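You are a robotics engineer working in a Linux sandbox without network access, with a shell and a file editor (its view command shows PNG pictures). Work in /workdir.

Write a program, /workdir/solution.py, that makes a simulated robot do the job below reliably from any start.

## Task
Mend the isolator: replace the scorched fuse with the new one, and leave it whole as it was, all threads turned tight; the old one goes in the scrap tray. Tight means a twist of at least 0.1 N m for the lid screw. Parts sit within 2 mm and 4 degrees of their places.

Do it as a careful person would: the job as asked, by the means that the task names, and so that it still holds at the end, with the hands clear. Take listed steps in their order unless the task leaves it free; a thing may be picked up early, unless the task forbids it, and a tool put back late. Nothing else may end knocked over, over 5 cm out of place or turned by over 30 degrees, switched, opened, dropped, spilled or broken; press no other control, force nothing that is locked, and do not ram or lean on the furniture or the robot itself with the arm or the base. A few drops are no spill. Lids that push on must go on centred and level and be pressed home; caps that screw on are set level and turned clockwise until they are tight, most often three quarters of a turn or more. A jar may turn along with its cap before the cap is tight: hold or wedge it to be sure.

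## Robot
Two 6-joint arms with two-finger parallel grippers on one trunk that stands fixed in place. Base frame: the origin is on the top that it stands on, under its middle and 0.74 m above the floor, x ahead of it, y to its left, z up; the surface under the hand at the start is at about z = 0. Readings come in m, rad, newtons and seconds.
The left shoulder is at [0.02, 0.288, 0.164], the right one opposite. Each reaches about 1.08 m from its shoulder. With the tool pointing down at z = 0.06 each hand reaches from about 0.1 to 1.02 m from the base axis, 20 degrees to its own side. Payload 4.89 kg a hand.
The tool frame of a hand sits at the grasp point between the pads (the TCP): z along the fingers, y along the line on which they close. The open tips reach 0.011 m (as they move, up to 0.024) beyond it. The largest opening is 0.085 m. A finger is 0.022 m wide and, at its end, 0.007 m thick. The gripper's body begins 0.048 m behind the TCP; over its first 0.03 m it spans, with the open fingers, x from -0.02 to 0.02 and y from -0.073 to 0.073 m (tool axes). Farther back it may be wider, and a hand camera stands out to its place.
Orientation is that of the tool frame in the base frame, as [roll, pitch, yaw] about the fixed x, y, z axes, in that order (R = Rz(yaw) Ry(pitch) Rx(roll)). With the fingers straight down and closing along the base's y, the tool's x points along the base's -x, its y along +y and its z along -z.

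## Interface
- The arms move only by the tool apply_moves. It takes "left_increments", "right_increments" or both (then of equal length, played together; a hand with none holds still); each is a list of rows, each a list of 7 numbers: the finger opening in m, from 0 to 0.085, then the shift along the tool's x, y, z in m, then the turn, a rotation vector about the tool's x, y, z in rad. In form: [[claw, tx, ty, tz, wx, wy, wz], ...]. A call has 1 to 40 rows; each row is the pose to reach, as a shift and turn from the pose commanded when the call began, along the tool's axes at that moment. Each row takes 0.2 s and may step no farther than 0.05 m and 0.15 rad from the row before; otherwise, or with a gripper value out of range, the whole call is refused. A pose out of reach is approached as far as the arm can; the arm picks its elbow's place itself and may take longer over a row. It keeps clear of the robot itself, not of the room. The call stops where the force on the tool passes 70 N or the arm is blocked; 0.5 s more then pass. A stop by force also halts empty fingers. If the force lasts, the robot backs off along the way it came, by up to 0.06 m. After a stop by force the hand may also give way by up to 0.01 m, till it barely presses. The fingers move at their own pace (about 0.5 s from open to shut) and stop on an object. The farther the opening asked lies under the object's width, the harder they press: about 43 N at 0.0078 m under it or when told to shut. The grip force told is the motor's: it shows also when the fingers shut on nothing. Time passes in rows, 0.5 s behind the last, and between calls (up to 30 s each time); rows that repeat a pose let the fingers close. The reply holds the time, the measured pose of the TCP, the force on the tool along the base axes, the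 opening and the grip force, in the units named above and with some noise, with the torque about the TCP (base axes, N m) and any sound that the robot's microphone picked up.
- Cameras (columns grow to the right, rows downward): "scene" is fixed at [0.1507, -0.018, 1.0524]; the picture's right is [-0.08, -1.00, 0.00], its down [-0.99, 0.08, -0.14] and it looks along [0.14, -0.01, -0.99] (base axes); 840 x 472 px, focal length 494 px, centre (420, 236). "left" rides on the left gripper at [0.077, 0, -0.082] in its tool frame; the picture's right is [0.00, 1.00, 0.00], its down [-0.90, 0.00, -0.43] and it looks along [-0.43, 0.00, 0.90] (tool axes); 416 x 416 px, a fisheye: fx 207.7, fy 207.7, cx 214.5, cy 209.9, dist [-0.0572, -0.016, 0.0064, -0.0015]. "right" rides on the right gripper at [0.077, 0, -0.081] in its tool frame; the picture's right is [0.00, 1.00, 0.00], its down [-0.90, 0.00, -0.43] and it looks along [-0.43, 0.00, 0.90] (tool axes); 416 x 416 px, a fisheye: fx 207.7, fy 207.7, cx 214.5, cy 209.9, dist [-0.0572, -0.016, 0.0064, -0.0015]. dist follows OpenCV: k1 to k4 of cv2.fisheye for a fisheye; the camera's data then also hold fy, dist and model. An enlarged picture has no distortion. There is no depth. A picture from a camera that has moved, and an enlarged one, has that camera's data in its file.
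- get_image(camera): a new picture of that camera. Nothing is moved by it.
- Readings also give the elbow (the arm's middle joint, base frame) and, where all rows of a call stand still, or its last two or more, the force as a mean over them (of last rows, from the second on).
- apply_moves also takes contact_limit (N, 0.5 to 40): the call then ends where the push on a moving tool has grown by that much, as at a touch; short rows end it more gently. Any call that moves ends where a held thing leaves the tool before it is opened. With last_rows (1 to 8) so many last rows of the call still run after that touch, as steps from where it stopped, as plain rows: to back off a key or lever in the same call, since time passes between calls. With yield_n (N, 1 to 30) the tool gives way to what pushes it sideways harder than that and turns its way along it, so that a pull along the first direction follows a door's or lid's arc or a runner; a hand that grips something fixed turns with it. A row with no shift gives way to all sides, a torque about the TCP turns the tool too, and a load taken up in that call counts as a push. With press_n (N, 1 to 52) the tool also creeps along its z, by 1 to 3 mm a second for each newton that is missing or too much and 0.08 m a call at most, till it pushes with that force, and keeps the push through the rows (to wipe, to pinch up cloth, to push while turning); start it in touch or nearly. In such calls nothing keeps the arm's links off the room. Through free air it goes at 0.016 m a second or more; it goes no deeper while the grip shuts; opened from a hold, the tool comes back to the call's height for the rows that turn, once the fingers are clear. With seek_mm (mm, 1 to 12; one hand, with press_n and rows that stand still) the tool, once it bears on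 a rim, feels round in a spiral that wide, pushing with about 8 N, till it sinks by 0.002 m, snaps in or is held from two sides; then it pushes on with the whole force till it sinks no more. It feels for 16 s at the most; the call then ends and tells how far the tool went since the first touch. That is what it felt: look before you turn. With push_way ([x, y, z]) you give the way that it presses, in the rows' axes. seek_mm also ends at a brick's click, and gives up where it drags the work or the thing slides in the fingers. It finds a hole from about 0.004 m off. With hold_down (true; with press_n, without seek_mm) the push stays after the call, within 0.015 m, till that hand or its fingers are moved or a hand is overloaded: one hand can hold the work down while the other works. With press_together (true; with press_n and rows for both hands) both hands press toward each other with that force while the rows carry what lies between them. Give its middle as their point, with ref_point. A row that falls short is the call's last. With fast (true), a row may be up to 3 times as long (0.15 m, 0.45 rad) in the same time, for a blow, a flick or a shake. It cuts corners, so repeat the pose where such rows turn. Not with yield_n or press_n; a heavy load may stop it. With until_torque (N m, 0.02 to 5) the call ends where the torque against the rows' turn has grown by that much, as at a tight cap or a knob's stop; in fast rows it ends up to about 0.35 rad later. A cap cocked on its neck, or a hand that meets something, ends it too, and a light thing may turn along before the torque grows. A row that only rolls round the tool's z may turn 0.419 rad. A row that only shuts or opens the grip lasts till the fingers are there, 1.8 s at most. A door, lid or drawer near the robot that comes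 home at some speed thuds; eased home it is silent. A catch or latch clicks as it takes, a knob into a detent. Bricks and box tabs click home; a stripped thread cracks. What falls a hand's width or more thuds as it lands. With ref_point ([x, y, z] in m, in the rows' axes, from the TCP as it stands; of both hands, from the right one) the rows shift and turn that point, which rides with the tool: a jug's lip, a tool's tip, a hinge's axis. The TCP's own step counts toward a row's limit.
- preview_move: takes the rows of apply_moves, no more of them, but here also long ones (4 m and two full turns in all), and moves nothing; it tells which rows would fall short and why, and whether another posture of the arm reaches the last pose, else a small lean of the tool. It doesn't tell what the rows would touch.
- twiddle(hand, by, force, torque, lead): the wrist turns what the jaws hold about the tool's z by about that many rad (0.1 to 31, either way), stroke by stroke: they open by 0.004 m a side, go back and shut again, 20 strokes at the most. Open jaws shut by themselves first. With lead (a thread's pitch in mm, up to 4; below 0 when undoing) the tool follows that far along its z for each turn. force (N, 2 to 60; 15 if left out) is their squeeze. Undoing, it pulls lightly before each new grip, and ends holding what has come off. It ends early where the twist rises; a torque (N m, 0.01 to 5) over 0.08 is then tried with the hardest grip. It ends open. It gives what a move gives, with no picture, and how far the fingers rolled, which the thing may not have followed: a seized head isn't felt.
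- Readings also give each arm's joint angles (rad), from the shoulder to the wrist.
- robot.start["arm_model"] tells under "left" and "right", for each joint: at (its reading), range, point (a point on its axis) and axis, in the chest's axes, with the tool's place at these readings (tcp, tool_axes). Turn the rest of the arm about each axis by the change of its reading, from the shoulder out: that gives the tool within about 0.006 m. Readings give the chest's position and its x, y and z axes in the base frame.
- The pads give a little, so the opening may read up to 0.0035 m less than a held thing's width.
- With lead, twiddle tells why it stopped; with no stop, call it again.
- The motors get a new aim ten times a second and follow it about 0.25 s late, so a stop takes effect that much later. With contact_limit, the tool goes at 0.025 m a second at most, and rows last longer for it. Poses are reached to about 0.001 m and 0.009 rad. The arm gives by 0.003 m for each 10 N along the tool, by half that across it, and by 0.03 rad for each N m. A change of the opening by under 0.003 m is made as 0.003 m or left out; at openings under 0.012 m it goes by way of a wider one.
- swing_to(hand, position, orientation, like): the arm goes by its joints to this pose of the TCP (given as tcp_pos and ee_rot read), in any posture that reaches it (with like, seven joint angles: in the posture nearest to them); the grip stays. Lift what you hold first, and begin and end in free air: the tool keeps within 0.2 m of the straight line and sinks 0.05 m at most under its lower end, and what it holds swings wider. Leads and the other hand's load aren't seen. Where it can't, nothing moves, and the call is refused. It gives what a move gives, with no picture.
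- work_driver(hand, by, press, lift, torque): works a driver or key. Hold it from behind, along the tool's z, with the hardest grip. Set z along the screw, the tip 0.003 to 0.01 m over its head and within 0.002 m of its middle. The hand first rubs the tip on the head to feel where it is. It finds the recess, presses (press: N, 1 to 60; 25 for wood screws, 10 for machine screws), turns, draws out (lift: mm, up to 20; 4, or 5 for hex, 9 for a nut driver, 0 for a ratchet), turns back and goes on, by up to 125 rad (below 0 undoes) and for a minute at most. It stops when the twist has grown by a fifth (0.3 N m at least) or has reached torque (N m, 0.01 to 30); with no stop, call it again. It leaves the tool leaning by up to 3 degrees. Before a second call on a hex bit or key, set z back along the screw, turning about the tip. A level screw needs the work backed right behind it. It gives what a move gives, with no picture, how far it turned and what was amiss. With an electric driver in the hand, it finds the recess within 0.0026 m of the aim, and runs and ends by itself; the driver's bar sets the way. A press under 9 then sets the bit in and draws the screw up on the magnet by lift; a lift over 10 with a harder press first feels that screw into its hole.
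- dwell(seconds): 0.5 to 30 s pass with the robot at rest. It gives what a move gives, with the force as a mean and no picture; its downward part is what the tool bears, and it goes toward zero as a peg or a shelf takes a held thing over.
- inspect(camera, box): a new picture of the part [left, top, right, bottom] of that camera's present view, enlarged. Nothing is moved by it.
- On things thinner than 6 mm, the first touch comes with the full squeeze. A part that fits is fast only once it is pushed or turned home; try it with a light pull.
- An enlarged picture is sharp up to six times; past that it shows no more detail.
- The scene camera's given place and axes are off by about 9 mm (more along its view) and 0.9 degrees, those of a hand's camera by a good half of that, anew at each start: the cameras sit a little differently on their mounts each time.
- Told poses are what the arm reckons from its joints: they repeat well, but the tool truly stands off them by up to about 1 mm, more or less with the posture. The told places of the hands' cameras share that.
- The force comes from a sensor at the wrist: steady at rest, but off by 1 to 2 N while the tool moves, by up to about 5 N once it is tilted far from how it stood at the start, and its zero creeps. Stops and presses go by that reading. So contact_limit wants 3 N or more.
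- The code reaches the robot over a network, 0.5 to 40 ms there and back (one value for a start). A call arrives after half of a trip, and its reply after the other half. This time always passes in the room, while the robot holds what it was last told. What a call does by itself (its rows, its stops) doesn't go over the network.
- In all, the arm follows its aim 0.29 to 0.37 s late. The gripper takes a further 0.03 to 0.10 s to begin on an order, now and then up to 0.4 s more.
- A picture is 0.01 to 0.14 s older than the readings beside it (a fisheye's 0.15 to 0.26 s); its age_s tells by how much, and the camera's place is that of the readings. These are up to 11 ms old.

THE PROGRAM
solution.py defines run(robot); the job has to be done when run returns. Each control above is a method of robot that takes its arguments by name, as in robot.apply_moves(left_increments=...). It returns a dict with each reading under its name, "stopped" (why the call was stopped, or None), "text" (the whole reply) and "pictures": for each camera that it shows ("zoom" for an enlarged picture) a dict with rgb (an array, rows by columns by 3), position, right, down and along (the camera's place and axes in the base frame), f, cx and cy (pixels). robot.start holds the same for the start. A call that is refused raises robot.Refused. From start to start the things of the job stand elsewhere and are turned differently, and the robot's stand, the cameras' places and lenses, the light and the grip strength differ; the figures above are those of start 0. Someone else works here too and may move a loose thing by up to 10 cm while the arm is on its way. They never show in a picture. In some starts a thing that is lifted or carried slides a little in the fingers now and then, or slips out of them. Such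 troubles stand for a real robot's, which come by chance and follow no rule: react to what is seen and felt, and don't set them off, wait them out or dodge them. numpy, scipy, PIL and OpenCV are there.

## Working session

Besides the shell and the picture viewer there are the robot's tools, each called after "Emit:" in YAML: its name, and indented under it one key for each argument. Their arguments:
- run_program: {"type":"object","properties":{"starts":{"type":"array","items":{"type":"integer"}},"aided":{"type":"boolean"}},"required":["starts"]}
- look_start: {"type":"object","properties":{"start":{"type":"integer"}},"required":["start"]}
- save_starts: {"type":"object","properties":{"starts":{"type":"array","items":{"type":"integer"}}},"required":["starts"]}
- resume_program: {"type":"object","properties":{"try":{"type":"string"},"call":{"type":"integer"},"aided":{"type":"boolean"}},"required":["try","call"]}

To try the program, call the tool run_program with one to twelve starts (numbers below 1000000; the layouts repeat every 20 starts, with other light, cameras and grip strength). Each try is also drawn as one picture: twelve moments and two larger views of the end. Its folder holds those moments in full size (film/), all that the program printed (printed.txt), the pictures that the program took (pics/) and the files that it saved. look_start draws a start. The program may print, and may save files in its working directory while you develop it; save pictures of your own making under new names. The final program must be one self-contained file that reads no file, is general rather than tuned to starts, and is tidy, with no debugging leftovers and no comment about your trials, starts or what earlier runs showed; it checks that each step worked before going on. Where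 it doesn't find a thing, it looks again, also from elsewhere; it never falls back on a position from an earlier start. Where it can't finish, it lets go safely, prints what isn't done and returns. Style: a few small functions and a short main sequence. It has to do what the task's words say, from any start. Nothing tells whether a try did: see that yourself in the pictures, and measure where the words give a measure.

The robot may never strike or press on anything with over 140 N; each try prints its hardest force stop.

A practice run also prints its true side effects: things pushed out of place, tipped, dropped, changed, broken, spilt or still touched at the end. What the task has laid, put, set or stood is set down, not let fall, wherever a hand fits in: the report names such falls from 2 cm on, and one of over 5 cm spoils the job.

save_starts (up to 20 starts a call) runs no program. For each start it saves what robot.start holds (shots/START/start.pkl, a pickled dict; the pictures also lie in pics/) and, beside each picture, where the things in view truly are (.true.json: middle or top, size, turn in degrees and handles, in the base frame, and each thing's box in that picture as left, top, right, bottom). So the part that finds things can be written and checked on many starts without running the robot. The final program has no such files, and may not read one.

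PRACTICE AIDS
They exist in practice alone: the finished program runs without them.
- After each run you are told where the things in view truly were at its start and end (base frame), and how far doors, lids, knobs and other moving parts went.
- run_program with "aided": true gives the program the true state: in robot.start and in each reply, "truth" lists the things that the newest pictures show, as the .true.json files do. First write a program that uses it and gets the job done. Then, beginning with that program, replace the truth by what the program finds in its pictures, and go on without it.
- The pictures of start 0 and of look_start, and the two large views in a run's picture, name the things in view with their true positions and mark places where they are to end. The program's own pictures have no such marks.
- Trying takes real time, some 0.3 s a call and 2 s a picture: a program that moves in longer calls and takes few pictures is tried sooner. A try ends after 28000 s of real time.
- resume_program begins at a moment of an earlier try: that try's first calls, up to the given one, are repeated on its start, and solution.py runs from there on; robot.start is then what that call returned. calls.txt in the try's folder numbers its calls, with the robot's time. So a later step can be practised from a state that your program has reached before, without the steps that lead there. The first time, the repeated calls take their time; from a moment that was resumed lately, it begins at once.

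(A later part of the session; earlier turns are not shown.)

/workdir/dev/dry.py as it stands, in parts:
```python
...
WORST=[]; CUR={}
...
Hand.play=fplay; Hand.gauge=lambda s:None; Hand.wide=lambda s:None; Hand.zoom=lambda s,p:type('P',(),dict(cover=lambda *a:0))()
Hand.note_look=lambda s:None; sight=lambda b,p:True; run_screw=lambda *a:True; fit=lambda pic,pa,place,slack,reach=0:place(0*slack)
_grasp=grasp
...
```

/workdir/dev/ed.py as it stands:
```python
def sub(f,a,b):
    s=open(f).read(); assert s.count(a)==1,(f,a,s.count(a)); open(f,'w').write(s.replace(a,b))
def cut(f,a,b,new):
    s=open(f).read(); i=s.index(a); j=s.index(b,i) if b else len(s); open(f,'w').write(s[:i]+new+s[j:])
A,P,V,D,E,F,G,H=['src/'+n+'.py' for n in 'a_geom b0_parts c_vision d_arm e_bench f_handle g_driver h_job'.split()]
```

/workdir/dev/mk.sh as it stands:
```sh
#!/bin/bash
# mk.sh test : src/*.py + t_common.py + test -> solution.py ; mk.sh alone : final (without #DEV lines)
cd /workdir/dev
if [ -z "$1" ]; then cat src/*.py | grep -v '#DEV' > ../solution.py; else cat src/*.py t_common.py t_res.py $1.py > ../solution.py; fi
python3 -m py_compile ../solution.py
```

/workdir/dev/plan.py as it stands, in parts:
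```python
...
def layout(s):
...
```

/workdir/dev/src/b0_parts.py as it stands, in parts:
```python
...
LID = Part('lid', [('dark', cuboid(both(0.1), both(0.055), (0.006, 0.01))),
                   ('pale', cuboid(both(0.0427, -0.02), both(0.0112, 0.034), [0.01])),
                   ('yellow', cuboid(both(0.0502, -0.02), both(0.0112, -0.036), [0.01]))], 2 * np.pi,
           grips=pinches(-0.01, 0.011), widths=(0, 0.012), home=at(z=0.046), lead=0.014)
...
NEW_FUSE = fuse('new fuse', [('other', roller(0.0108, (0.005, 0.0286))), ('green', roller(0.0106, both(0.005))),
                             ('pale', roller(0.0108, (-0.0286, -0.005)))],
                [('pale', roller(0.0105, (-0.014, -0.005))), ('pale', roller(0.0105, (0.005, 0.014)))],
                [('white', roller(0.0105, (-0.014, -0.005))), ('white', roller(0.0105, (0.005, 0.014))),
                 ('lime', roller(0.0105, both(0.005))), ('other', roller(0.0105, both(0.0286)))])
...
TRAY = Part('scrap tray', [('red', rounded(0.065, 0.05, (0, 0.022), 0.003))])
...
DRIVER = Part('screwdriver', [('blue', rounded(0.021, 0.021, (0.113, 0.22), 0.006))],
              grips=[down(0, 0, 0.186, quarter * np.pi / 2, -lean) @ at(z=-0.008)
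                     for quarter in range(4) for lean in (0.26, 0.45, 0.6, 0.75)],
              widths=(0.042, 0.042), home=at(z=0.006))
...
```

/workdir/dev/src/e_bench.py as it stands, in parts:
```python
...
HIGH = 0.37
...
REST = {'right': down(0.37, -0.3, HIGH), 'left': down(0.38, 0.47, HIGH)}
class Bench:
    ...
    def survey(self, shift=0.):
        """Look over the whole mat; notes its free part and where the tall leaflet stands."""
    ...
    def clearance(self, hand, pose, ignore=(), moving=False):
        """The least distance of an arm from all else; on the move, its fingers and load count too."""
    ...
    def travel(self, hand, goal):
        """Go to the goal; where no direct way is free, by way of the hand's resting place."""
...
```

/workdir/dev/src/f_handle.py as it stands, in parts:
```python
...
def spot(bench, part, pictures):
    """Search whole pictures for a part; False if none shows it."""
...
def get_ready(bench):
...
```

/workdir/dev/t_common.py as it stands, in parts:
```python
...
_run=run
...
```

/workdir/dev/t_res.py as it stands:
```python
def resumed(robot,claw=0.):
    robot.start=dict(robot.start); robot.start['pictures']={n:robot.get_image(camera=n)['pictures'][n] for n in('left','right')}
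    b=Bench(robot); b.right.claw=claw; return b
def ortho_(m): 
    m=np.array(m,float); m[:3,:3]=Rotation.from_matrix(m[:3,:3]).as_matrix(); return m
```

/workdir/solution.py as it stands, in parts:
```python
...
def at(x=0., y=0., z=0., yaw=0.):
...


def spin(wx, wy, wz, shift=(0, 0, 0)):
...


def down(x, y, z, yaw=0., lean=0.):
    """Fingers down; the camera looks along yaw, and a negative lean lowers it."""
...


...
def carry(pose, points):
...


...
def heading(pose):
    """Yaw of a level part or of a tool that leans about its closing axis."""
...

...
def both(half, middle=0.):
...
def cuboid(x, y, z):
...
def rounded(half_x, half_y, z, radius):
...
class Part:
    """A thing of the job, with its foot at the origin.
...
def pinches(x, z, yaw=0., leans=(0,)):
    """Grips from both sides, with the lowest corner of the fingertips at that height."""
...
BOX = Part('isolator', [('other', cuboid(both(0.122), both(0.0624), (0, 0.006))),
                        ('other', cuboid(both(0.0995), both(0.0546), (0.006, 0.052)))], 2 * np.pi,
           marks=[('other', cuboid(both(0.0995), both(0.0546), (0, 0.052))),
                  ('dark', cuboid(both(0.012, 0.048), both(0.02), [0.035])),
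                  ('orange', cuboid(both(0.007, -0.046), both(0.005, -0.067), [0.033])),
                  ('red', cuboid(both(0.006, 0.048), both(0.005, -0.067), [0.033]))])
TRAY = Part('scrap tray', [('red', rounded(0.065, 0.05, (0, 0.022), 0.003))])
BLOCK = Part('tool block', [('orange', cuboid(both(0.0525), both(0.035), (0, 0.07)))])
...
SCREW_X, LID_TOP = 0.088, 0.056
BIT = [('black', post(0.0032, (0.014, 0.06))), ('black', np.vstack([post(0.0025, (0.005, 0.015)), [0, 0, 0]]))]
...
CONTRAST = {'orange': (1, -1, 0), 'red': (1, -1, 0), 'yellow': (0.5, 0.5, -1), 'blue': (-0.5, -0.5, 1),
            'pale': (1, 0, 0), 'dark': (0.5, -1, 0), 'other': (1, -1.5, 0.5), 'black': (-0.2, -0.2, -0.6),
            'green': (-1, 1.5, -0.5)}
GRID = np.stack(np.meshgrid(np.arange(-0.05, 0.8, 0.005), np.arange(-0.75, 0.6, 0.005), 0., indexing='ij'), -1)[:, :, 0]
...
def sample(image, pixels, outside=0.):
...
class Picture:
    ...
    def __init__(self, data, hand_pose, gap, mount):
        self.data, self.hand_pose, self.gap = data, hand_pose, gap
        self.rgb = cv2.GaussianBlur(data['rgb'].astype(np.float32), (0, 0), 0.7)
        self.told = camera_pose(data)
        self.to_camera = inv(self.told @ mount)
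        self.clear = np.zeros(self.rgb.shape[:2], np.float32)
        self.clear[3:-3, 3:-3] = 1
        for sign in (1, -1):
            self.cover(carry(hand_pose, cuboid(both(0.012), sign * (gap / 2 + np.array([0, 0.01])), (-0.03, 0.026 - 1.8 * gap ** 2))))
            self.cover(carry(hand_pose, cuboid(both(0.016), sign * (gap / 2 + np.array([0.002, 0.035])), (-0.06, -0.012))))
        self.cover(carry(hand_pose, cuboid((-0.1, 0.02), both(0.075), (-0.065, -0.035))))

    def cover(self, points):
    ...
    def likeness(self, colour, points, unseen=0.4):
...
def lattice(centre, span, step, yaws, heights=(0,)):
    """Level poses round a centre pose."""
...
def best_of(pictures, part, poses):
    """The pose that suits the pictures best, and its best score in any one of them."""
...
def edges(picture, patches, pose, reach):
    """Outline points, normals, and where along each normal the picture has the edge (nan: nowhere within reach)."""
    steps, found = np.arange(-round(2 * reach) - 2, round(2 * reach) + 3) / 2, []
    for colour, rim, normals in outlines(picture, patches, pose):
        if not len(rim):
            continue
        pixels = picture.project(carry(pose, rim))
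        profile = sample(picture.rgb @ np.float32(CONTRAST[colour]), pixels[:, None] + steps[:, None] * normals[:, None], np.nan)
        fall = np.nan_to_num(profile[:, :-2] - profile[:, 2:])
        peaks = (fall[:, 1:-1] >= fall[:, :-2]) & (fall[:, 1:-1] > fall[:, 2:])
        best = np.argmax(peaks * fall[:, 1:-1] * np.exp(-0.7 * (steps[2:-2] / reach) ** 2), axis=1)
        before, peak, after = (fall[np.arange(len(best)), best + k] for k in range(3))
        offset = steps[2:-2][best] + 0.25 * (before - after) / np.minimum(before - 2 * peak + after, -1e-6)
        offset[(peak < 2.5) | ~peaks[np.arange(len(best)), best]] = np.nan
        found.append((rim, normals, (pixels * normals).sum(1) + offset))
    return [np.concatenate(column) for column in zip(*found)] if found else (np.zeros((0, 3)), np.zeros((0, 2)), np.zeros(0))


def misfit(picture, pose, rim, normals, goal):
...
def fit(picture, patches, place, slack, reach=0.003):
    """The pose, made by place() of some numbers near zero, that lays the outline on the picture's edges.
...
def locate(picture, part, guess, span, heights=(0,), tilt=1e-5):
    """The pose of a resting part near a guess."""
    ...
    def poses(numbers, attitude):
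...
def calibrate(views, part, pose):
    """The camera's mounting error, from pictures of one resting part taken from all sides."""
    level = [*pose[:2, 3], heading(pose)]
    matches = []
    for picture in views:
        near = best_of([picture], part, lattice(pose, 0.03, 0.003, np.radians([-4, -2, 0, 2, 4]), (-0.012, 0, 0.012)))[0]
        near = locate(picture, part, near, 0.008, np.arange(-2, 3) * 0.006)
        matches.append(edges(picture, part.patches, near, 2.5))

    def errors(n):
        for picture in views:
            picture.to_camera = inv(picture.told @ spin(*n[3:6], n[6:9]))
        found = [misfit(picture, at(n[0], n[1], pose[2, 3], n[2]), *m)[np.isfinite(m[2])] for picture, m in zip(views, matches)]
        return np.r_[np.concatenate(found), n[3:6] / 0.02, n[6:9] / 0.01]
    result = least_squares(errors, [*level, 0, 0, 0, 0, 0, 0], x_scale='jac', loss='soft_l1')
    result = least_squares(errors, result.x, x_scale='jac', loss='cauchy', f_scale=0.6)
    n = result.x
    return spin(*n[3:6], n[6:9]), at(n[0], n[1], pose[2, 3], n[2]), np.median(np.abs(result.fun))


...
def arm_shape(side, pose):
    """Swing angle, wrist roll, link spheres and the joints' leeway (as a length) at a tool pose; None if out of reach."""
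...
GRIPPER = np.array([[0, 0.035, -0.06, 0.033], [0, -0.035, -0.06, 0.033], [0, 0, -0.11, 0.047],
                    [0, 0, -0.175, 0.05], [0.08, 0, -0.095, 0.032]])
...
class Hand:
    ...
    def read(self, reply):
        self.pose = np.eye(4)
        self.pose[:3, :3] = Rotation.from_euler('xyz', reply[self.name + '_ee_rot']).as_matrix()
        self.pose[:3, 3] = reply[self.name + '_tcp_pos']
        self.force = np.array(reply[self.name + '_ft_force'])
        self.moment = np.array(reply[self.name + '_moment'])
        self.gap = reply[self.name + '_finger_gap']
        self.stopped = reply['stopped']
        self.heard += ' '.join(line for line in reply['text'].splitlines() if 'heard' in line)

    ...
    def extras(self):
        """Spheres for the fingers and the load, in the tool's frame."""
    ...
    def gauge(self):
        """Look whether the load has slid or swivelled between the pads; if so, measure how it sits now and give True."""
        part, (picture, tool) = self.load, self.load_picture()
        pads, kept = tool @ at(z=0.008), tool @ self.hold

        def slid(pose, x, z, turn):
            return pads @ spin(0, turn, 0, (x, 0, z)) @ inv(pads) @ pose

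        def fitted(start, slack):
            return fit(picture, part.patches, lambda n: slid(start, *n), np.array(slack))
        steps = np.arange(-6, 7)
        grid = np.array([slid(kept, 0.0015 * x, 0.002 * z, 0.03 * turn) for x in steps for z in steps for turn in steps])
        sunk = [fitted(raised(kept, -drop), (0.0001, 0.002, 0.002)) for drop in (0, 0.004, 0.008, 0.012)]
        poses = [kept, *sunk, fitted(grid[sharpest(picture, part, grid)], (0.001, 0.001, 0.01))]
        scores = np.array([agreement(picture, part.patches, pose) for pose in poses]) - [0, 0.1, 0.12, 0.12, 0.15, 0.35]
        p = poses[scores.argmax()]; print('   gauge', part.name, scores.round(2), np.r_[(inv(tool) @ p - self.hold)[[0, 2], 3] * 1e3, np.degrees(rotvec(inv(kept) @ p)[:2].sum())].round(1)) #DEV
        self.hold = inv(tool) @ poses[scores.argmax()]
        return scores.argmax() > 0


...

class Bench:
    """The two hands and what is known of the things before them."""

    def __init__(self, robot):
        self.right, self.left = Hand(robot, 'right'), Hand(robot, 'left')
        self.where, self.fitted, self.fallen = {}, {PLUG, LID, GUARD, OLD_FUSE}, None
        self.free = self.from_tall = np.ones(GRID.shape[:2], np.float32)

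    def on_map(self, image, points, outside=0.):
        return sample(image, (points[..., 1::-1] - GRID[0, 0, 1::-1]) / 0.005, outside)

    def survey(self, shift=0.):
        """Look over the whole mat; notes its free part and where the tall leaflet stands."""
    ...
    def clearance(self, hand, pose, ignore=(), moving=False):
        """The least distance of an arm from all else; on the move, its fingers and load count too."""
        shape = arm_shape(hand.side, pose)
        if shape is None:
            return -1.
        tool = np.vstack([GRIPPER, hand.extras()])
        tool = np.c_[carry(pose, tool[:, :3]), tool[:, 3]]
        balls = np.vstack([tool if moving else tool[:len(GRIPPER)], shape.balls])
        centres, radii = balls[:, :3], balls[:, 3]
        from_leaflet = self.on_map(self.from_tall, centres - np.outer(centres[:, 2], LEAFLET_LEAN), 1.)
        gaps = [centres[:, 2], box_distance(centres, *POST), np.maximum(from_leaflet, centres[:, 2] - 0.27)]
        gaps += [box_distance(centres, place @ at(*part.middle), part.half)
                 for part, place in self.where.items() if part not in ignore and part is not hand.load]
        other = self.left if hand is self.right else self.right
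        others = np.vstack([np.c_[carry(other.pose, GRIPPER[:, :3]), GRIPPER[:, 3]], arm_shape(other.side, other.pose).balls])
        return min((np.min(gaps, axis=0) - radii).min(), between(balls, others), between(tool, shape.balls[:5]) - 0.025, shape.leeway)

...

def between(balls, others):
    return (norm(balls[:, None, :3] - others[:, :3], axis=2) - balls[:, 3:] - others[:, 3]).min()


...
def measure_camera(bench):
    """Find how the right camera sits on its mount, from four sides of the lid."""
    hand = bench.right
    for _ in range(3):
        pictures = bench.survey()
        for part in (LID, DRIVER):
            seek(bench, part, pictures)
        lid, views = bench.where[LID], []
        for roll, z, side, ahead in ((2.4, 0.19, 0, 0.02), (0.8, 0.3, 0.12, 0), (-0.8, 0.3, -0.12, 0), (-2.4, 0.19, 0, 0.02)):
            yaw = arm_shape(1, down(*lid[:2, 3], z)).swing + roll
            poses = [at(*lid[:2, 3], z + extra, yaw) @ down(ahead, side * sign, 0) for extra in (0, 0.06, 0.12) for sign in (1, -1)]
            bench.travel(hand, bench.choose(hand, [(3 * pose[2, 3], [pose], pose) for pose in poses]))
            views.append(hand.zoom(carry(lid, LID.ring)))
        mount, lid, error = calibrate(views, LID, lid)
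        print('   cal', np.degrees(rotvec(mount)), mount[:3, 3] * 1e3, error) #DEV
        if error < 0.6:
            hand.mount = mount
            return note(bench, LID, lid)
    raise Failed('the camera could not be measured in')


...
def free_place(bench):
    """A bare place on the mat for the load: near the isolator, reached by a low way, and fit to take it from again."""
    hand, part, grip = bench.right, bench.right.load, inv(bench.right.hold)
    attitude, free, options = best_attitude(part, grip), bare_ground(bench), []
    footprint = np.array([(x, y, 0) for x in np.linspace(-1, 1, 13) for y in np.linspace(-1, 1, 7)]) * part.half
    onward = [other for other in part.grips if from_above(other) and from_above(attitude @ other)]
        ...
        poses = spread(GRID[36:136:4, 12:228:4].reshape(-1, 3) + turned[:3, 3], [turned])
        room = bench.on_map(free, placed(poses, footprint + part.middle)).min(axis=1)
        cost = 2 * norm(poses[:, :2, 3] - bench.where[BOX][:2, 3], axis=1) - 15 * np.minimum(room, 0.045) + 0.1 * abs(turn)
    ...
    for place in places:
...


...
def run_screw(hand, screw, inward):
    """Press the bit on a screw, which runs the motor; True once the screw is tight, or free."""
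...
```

```bash
cd /workdir/dev; cat > e54.py <<'E'
from ed import *
sub(P,"rounded(0.065, 0.05, (0, 0.022), 0.003)","rounded(0.0655, 0.0505, (0, 0.022), 0.003)")
sub(D,"reply[self.name + '_ft_force'])\n","reply[self.name + '_ft_force']) #DEV\n")
sub(D,"reply[self.name + '_moment'])\n","reply[self.name + '_moment']) #DEV\n")
sub(V,"self.data, self.hand_pose, self.gap = data, hand_pose, gap","self.data = data")
E
PYTHONPATH=. python3 e54.py; ./mk.sh; wc ../solution.py; awk 'length>120{print FILENAME":"FNR": "length}' ../solution.py | wc -l; for f in src/*.py; do grep -nv '#DEV' $f | awk -v f=$f '{l=$0; sub(/^[0-9]+:/,"",l); if (length(l)>120) print substr(f,5,1)":"$0}'; done
python3 - <<'E'
import ast,re,collections
s=open('/workdir/solution.py').read(); t=ast.parse(s)
w=collections.Counter(re.findall(r'[A-Za-z_]\w*',s))
names=set()
for n in ast.walk(t):
    if isinstance(n,(ast.FunctionDef,ast.ClassDef)): names.add(n.name)
    if isinstance(n,ast.Name) and isinstance(n.ctx,ast.Store): names.add(n.id)
    if isinstance(n,ast.arg): names.add(n.arg)
print('once',[n for n in names if w[n]<2])
st={n.attr for n in ast.walk(t) if isinstance(n,ast.Attribute) and isinstance(n.ctx,ast.Store)}; ld={n.attr for n in ast.walk(t) if isinstance(n,ast.Attribute) and isinstance(n.ctx,ast.Load)}
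print('attr',st-ld)
for f in ast.walk(t):
    if isinstance(f,ast.FunctionDef):
        S={n.id for n in ast.walk(f) if isinstance(n,ast.Name) and isinstance(n.ctx,ast.Store)}|{a.arg for a in f.args.args}; Ld={n.id for n in ast.walk(f) if isinstance(n,ast.Name) and isinstance(n.ctx,ast.Load)}
        if S-Ld-{'_'}: print(f.name,S-Ld)
print(sorted([(f.end_lineno-f.lineno+1,f.name) for f in ast.walk(t) if isinstance(f,ast.FunctionDef)])[-8:])
E
```

```text
 1396  8103 66690 ../solution.py
31
b:14:    return np.array([(x + radius * np.cos(a), y + radius * np.sin(a), c) for a in np.arange(24) * np.pi / 12 for c in z])
b:78:    return [down(x, 0, z + 0.011 * abs(np.sin(lean)), yaw + turn, lean) @ at(z=-0.024) for turn in (0, np.pi) for lean in leans]
b:84:    return Part(name, patches, marks=marks, hues=hues, grips=pinches(0, 0.0025, 0, leans) + pinches(0, -0.002, np.pi / 2, leans),
b:99:GUARD = Part('guard', [('yellow', cuboid(both(0.0435), both(half, side * middle), z)) for side in (1, -1) for half, middle, z in
c:49:            self.cover(carry(hand_pose, cuboid(both(0.012), sign * (gap / 2 + np.array([0, 0.01])), (-0.03, 0.026 - 1.8 * gap ** 2))))
c:50:            self.cover(carry(hand_pose, cuboid(both(0.016), sign * (gap / 2 + np.array([0.002, 0.035])), (-0.06, -0.012))))
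c:137:        places = places[picture.likeness('green', places[:, None] + (norm(part.half[:2]) + 0.03) * circle).mean(axis=1) > 0.3]
c:172:        profile = sample(picture.rgb @ np.float32(CONTRAST[colour]), pixels[:, None] + steps[:, None] * normals[:, None], np.nan)
c:180:    return [np.concatenate(column) for column in zip(*found)] if found else (np.zeros((0, 3)), np.zeros((0, 2)), np.zeros(0))
c:233:    """Score poses, up to 1, by how well the patches cover their colours and how little of these lies just round them."""
c:264:        numbers = random.normal(size=(3000, 6)) * random.choice([0.15, 0.4, 1], (3000, 1)) * [span, span, 0, 0.1, 0.1, 2]
c:274:            numbers = np.vstack([numbers[order], numbers[order].repeat(12, axis=0) + changes * (random.random((288, 6)) < 0.6)])
c:284:        near = best_of([picture], part, lattice(pose, 0.03, 0.003, np.radians([-4, -2, 0, 2, 4]), (-0.012, 0, 0.012)))[0]
c:291:        found = [misfit(picture, at(n[0], n[1], pose[2, 3], n[2]), *m)[np.isfinite(m[2])] for picture, m in zip(views, matches)]
d:10:    """Swing angle, wrist roll, link spheres and the joints' leeway (as a length) at a tool pose; None if out of reach."""
d:29:    centres = np.vstack([base, np.linspace(base, elbow, 7) + 0.145 * inward, np.linspace(elbow, fore, 7), knuckle, wrist])
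d:156:        """Look whether the load has slid or swivelled between the pads; if so, measure how it sits now and give True."""
d:166:        grid = np.array([slid(kept, 0.0015 * x, 0.002 * z, 0.03 * turn) for x in steps for z in steps for turn in steps])
d:182:    """Rows from start to goal that take the wrist straight (bulge None) or round the arm's base, without winding it up."""
e:31:        self.free, self.from_tall = (0.005 * cv2.distanceTransform(np.uint8(1 - m), cv2.DIST_L2, 5) for m in (taken, tall))
e:48:        others = np.vstack([np.c_[carry(other.pose, GRIPPER[:, :3]), GRIPPER[:, 3]], arm_shape(other.side, other.pose).balls])
e:49:        return min((np.min(gaps, axis=0) - radii).min(), between(balls, others), between(tool, shape.balls[:5]) - 0.025, shape.leeway)
e:82:        order = np.argsort([cost for cost, _, _ in options] + 5. * (rooms < 0) - 40 * np.minimum(rooms, 0.03), kind='stable')
f:86:        poses = [down(x, y, z + extra, yaw + turn) for extra in (0, 0.05, 0.1, 0.18) for turn in (0, 0.4, -0.4, 0.8, -0.8)]
f:118:        for roll, z, side, ahead in ((2.4, 0.19, 0, 0.02), (0.8, 0.3, 0.12, 0), (-0.8, 0.3, -0.12, 0), (-2.4, 0.19, 0, 0.02)):
f:120:            poses = [at(*lid[:2, 3], z + extra, yaw) @ down(ahead, side * sign, 0) for extra in (0, 0.06, 0.12) for sign in (1, -1)]
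f:320:        cost = 2 * norm(poses[:, :2, 3] - bench.where[BOX][:2, 3], axis=1) - 15 * np.minimum(room, 0.045) + 0.1 * abs(turn)
f:360:    """Dip the lid until both of its screws sink into their bosses; one that misses is pushed up, and leans toward its hole."""
g:44:    seen = fit(picture, BIT, lambda n: hand.held @ at(z=0.19) @ spin(*n, 0) @ at(z=-0.19), np.array([0.02, 0.02]), 0.004)
g:76:    """Take the push and then the twist off the bit, so that it doesn't bind in the screw, and lift it clear of the lid."""
g:105:            done = run_screw(hand, at(*carry(bench.where[BOX], (end * SCREW_X, 0, LID_TOP)), heading(hand.held)), inward)
once ['run']
attr set()
on_map {'self'}
[(19, 'retrieve'), (19, 'seat'), (20, 'colours'), (20, 'find_tip'), (20, 'free_place'), (21, 'run_screw'), (24, 'arm_shape'), (24, 'locate_fallen')]
```

```bash
cd /workdir/dev; cp -r src src_045b; cat > e55.py <<'E'
from ed import *
sub(P,"""    return np.array([(x + radius * np.cos(a), y + radius * np.sin(a), c) for a in np.arange(24) * np.pi / 12 for c in z])
""","""    angles = np.arange(24) * np.pi / 12
    return np.array([(x + radius * np.cos(a), y + radius * np.sin(a), c) for a in angles for c in z])
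""")
sub(P,"@ at(z=-0.024) for turn in (0, np.pi) for lean in leans]","@ at(z=-0.024)\n            for turn in (0, np.pi) for lean in leans]")
sub(P,"""    return Part(name, patches, marks=marks, hues=hues, grips=pinches(0, 0.0025, 0, leans) + pinches(0, -0.002, np.pi / 2, leans),
                widths=(0.057, 0.022), home=at(-0.03, 0, 0.0165), lead=0.012, snaps=True)
""","""    grips = pinches(0, 0.0025, 0, leans) + pinches(0, -0.002, np.pi / 2, leans)
    return Part(name, patches, marks=marks, hues=hues, grips=grips,
                widths=(0.057, 0.022), home=at(-0.03, 0, 0.0165), lead=0.012, snaps=True)
""")
sub(P,"""z)) for side in (1, -1) for half, middle, z in
""","""z))
                       for side in (1, -1) for half, middle, z in
""")
sub(V,"""            self.cover(carry(hand_pose, cuboid(both(0.012), sign * (gap / 2 + np.array([0, 0.01])), (-0.03, 0.026 - 1.8 * gap ** 2))))
            self.cover(carry(hand_pose, cuboid(both(0.016), sign * (gap / 2 + np.array([0.002, 0.035])), (-0.06, -0.012))))
""","""            finger = cuboid(both(0.012), both(0.005, sign * (gap / 2 + 0.005)), (-0.03, 0.026 - 1.8 * gap ** 2))
            knuckle = cuboid(both(0.016), both(0.0165, sign * (gap / 2 + 0.0185)), (-0.06, -0.012))
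            self.cover(carry(hand_pose, finger))
            self.cover(carry(hand_pose, knuckle))
""")
sub(V,"""        places = places[picture.likeness('green', places[:, None] + (norm(part.half[:2]) + 0.03) * circle).mean(axis=1) > 0.3]
""","""        surround = places[:, None] + (norm(part.half[:2]) + 0.03) * circle
        places = places[picture.likeness('green', surround).mean(axis=1) > 0.3]
""")
sub(V,"""        profile = sample(picture.rgb @ np.float32(CONTRAST[colour]), pixels[:, None] + steps[:, None] * normals[:, None], np.nan)
""","""        across = pixels[:, None] + steps[:, None] * normals[:, None]
        profile = sample(picture.rgb @ np.float32(CONTRAST[colour]), across, np.nan)
""")
sub(V,"""    steps, found = np.arange(-round(2 * reach) - 2, round(2 * reach) + 3) / 2, []
""","""    steps = np.arange(-round(2 * reach) - 2, round(2 * reach) + 3) / 2
    found = [(np.zeros((0, 3)), np.zeros((0, 2)), np.zeros(0))]
""")
sub(V," if found else (np.zeros((0, 3)), np.zeros((0, 2)), np.zeros(0))","")
sub(V,"Score poses, up to 1, by how well the patches cover their colours and how little of these lies just round them.","Score poses, up to 1, by how well the patches cover their colours and how little of these lies round them.")
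sub(V,"""        numbers = random.normal(size=(3000, 6)) * random.choice([0.15, 0.4, 1], (3000, 1)) * [span, span, 0, 0.1, 0.1, 2]
        numbers += [*centre, 0, 0, 0, heading(last)]
""","""        numbers = random.normal(size=(3000, 6)) * random.choice([0.15, 0.4, 1], (3000, 1))
        numbers = numbers * [span, span, 0, 0.1, 0.1, 2] + [*centre, 0, 0, 0, heading(last)]
""")
sub(V,"""            numbers = np.vstack([numbers[order], numbers[order].repeat(12, axis=0) + changes * (random.random((288, 6)) < 0.6)])
""","""            changes *= random.random((288, 6)) < 0.6
            numbers = np.vstack([numbers[order], numbers[order].repeat(12, axis=0) + changes])
""")
sub(V,"""    level = [*pose[:2, 3], heading(pose)]
    matches = []
    for picture in views:
        near = best_of([picture], part, lattice(pose, 0.03, 0.003, np.radians([-4, -2, 0, 2, 4]), (-0.012, 0, 0.012)))[0]
        near = locate(picture, part, near, 0.008, np.arange(-2, 3) * 0.006)
""","""    level, matches = [*pose[:2, 3], heading(pose)], []
    guesses = lattice(pose, 0.03, 0.003, np.radians([-4, -2, 0, 2, 4]), (-0.012, 0, 0.012))
    for picture in views:
        near = locate(picture, part, best_of([picture], part, guesses)[0], 0.008, np.arange(-2, 3) * 0.006)
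""")
sub(V,"""        found = [misfit(picture, at(n[0], n[1], pose[2, 3], n[2]), *m)[np.isfinite(m[2])] for picture, m in zip(views, matches)]
""","""        place = at(n[0], n[1], pose[2, 3], n[2])
        found = [misfit(picture, place, *match)[np.isfinite(match[2])] for picture, match in zip(views, matches)]
""")
sub(D,"Swing angle, wrist roll, link spheres and the joints' leeway (as a length) at a tool pose; None if out of reach.","Swing angle, wrist roll, link spheres and the joints' leeway (a length) at a tool pose; None if out of reach.")
sub(D,"""    centres = np.vstack([base, np.linspace(base, elbow, 7) + 0.145 * inward, np.linspace(elbow, fore, 7), knuckle, wrist])
""","""    upper_arm, forearm = np.linspace(base, elbow, 7) + 0.145 * inward, np.linspace(elbow, fore, 7)
    centres = np.vstack([base, upper_arm, forearm, knuckle, wrist])
""")
sub(D,"Look whether the load has slid or swivelled between the pads; if so, measure how it sits now and give True.","Look how the load sits now; True if it has slid or swivelled between the pads.")
sub(D,"""        steps = np.arange(-6, 7)
        grid = np.array([slid(kept, 0.0015 * x, 0.002 * z, 0.03 * turn) for x in steps for z in steps for turn in steps])
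""","""        steps = (np.array(list(np.ndindex(13, 13, 13))) - 6) * [0.0015, 0.002, 0.03]
        grid = np.array([slid(kept, *step) for step in steps])
""")
sub(D,"Rows from start to goal that take the wrist straight (bulge None) or round the arm's base, without winding it up.","Rows that take the wrist to the goal, straight (bulge None) or round the arm's base, without winding it up.")
sub(E,"""        self.free, self.from_tall = (0.005 * cv2.distanceTransform(np.uint8(1 - m), cv2.DIST_L2, 5) for m in (taken, tall))
""","""        self.free, self.from_tall = distance_map(taken), distance_map(tall)
""")
sub(E,'''    def on_map(self, image, points, outside=0.):
        return sample(image, (points[..., 1::-1] - GRID[0, 0, 1::-1]) / 0.005, outside)

''','')
sub(E,'''class Bench:''','''def distance_map(taken):
    return 0.005 * cv2.distanceTransform(np.uint8(1 - taken), cv2.DIST_L2, 5)


def on_map(image, points, outside=0.):
    return sample(image, (points[..., 1::-1] - GRID[0, 0, 1::-1]) / 0.005, outside)


class Bench:''')
sub(E,"self.on_map(","on_map(")
sub(F,"bench.on_map(","on_map(")
sub(E,"""        others = np.vstack([np.c_[carry(other.pose, GRIPPER[:, :3]), GRIPPER[:, 3]], arm_shape(other.side, other.pose).balls])
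        return min((np.min(gaps, axis=0) - radii).min(), between(balls, others), between(tool, shape.balls[:5]) - 0.025, shape.leeway)
""","""        other_arm = np.vstack([carry_balls(other.pose, GRIPPER), arm_shape(other.side, other.pose).balls])
        from_itself = min(between(tool, shape.balls[:5]) - 0.025, shape.leeway)
        return min((np.min(gaps, axis=0) - radii).min(), between(balls, other_arm), from_itself)
""")
sub(E,"""        tool = np.vstack([GRIPPER, hand.extras()])
        tool = np.c_[carry(pose, tool[:, :3]), tool[:, 3]]
""","""        tool = carry_balls(pose, np.vstack([GRIPPER, hand.extras()]))
""")
sub(E,"def between(balls","""def carry_balls(pose, balls):
    return np.c_[carry(pose, balls[:, :3]), balls[:, 3]]


def between(balls""")
sub(E,"""        order = np.argsort([cost for cost, _, _ in options] + 5. * (rooms < 0) - 40 * np.minimum(rooms, 0.03), kind='stable')
""","""        costs = [cost for cost, _, _ in options] + 5. * (rooms < 0) - 40 * np.minimum(rooms, 0.03)
        order = np.argsort(costs, kind='stable')
""")
sub(F,"yaw + turn) for extra in (0, 0.05, 0.1, 0.18) for","yaw + turn)\n                 for extra in (0, 0.05, 0.1, 0.18) for")
sub(F,"""        for roll, z, side, ahead in ((2.4, 0.19, 0, 0.02), (0.8, 0.3, 0.12, 0), (-0.8, 0.3, -0.12, 0), (-2.4, 0.19, 0, 0.02)):
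""","""        for roll, z, side, ahead in sides:
""")
sub(F,"""four sides of the lid.\"\"\"
    hand = bench.right
""","""four sides of the lid.\"\"\"
    hand = bench.right
    sides = (2.4, 0.19, 0, 0.02), (0.8, 0.3, 0.12, 0), (-0.8, 0.3, -0.12, 0), (-2.4, 0.19, 0, 0.02)
""")
sub(F,"down(ahead, side * sign, 0) for extra","down(ahead, side * sign, 0)\n                     for extra")
sub(F,"""        cost = 2 * norm(poses[:, :2, 3] - bench.where[BOX][:2, 3], axis=1) - 15 * np.minimum(room, 0.045) + 0.1 * abs(turn)
""","""        from_box = norm(poses[:, :2, 3] - bench.where[BOX][:2, 3], axis=1)
        cost = 2 * from_box - 15 * np.minimum(room, 0.045) + 0.1 * abs(turn)
""")
sub(F,"Dip the lid until both of its screws sink into their bosses; one that misses is pushed up, and leans toward its hole.","Dip the lid until both screws sink into their bosses; one that misses is pushed up and leans to its hole.")
sub(G,"""    seen = fit(picture, BIT, lambda n: hand.held @ at(z=0.19) @ spin(*n, 0) @ at(z=-0.19), np.array([0.02, 0.02]), 0.004)
""","""    seen = fit(picture, BIT, lambda n: hand.held @ at(z=0.19) @ spin(*n, 0) @ at(z=-0.19), np.full(2, 0.02), 0.004)
""")
sub(G,"Take the push and then the twist off the bit, so that it doesn't bind in the screw, and lift it clear of the lid.","Take the push and then the twist off the bit, so that it doesn't bind in the screw, and lift it clear.")
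sub(G,"""            done = run_screw(hand, at(*carry(bench.where[BOX], (end * SCREW_X, 0, LID_TOP)), heading(hand.held)), inward)
""","""            screw = at(*carry(bench.where[BOX], (end * SCREW_X, 0, LID_TOP)), heading(hand.held))
            done = run_screw(hand, screw, inward)
""")
E
PYTHONPATH=. python3 e55.py; ./mk.sh; awk 'length>120{print FNR": "length}' ../solution.py; grep -n 'on_map' dry.py plan.py plan2.py | cut -c1-80; cat dryall.sh
```

```text
dry.py:44:            if b.on_map(b.free,pts).min()>0.02 and min(box_distance(pt
plan2.py:6:    g={'table':c[:,2],'post':box_distance(c,*POST),'tall':np.maximum(
python3 dry.py 'range(0,20,2)' "$1" > /tmp/d0 2>&1 & python3 dry.py 'range(1,20,2)' "$1" > /tmp/d1 2>&1; wait; cat /tmp/d0 /tmp/d1 | grep -v 'ok.*\[\]$' | cut -c1-300;  cat /tmp/d0 /tmp/d1 | wc -l
```

```bash
cd /workdir/dev; sed -i 's/b\.on_map(/on_map(/g' dry.py plan2.py; sed -i 's/run_screw=lambda \*a:True;/run_screw=lambda *a:True; enter_screws=lambda *a:True;/; s/if up==.hold_down.: self.pose=raised(self.pose,0.012); self.stopped=.x./if up=="hold_down": self.pose=raised(self.pose,-0.005); self.stopped="x"/' dry.py; ./mk.sh t5
cat > w6.py <<'E'
import sys; sys.argv=sys.argv[:1]
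exec(open('dry.py').read())
for s in range(20):
    b,T=layout(s); CUR.update(b=b,rows=0,hi={},far={},step='x'); WORST.clear(); b.right.pose=down(0.37,-0.45,HIGH); b.left.pose=REST['left']
    for sh in (-0.1,0.07,0):
        for y in sorted((-0.45,-0.15,0.15),reverse=bool(b.right.pose[1,3]>-0.15)): b.travel(b.right,down(0.37,y+sh,HIGH))
    print(s,WORST[:2],round(b.clearance(b.right,down(0.37,0.22,HIGH)),3),end='; ')
E
python3 w6.py; echo; bash dryall.sh '[None]' | grep -v '^!!\|^   \|^grasp\|^hold\|^bar' | tail -12
```

```text
0 [] 0.052; 1 [] 0.052; 2 [] 0.052; 3 [] 0.052; 4 [] 0.052; 5 [] 0.052; 6 [] 0.052; 7 [] 0.052; 8 [] 0.052; 9 [] 0.052; 10 [] 0.052; 11 [] 0.052; 12 [] 0.052; 13 [] 0.052; 14 [] 0.052; 15 [] 0.052; 16 [] 0.052; 17 [] 0.052; 18 [] 0.052; 19 [] 0.052; 
19  ok (0, 0.26, 0.029) 13 1820 6s [(0, 'take the guard off', 'lower', 'post12:0[0.33 0.25 0.02]'), (2, 'put the guard back', 'jaws', 'post12:2[0.33 0.25 0.03]'), (2, 'put the guard back', 'pinch', 'post12:2[0.33 0.25 0.03]')]
20
```

```bash
cd /workdir/dev; cat > t13.py <<'E'

def more(bench):
    get_ready(bench)
    for sh in ((-0.1,0.07) if SPY.n%2 else (0.07,-0.1)):
        p=bench.survey(sh)
        for part in (LID,TRAY,NEW_FUSE,DRIVER): spot(bench,part,p)
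STEPS=(('find the things',more),)+STEPS[1:]
def main(robot): _run(robot); print("== end",SPY.n,round(SPY.t))
E
./mk.sh t13
```

```text
(no output)
```

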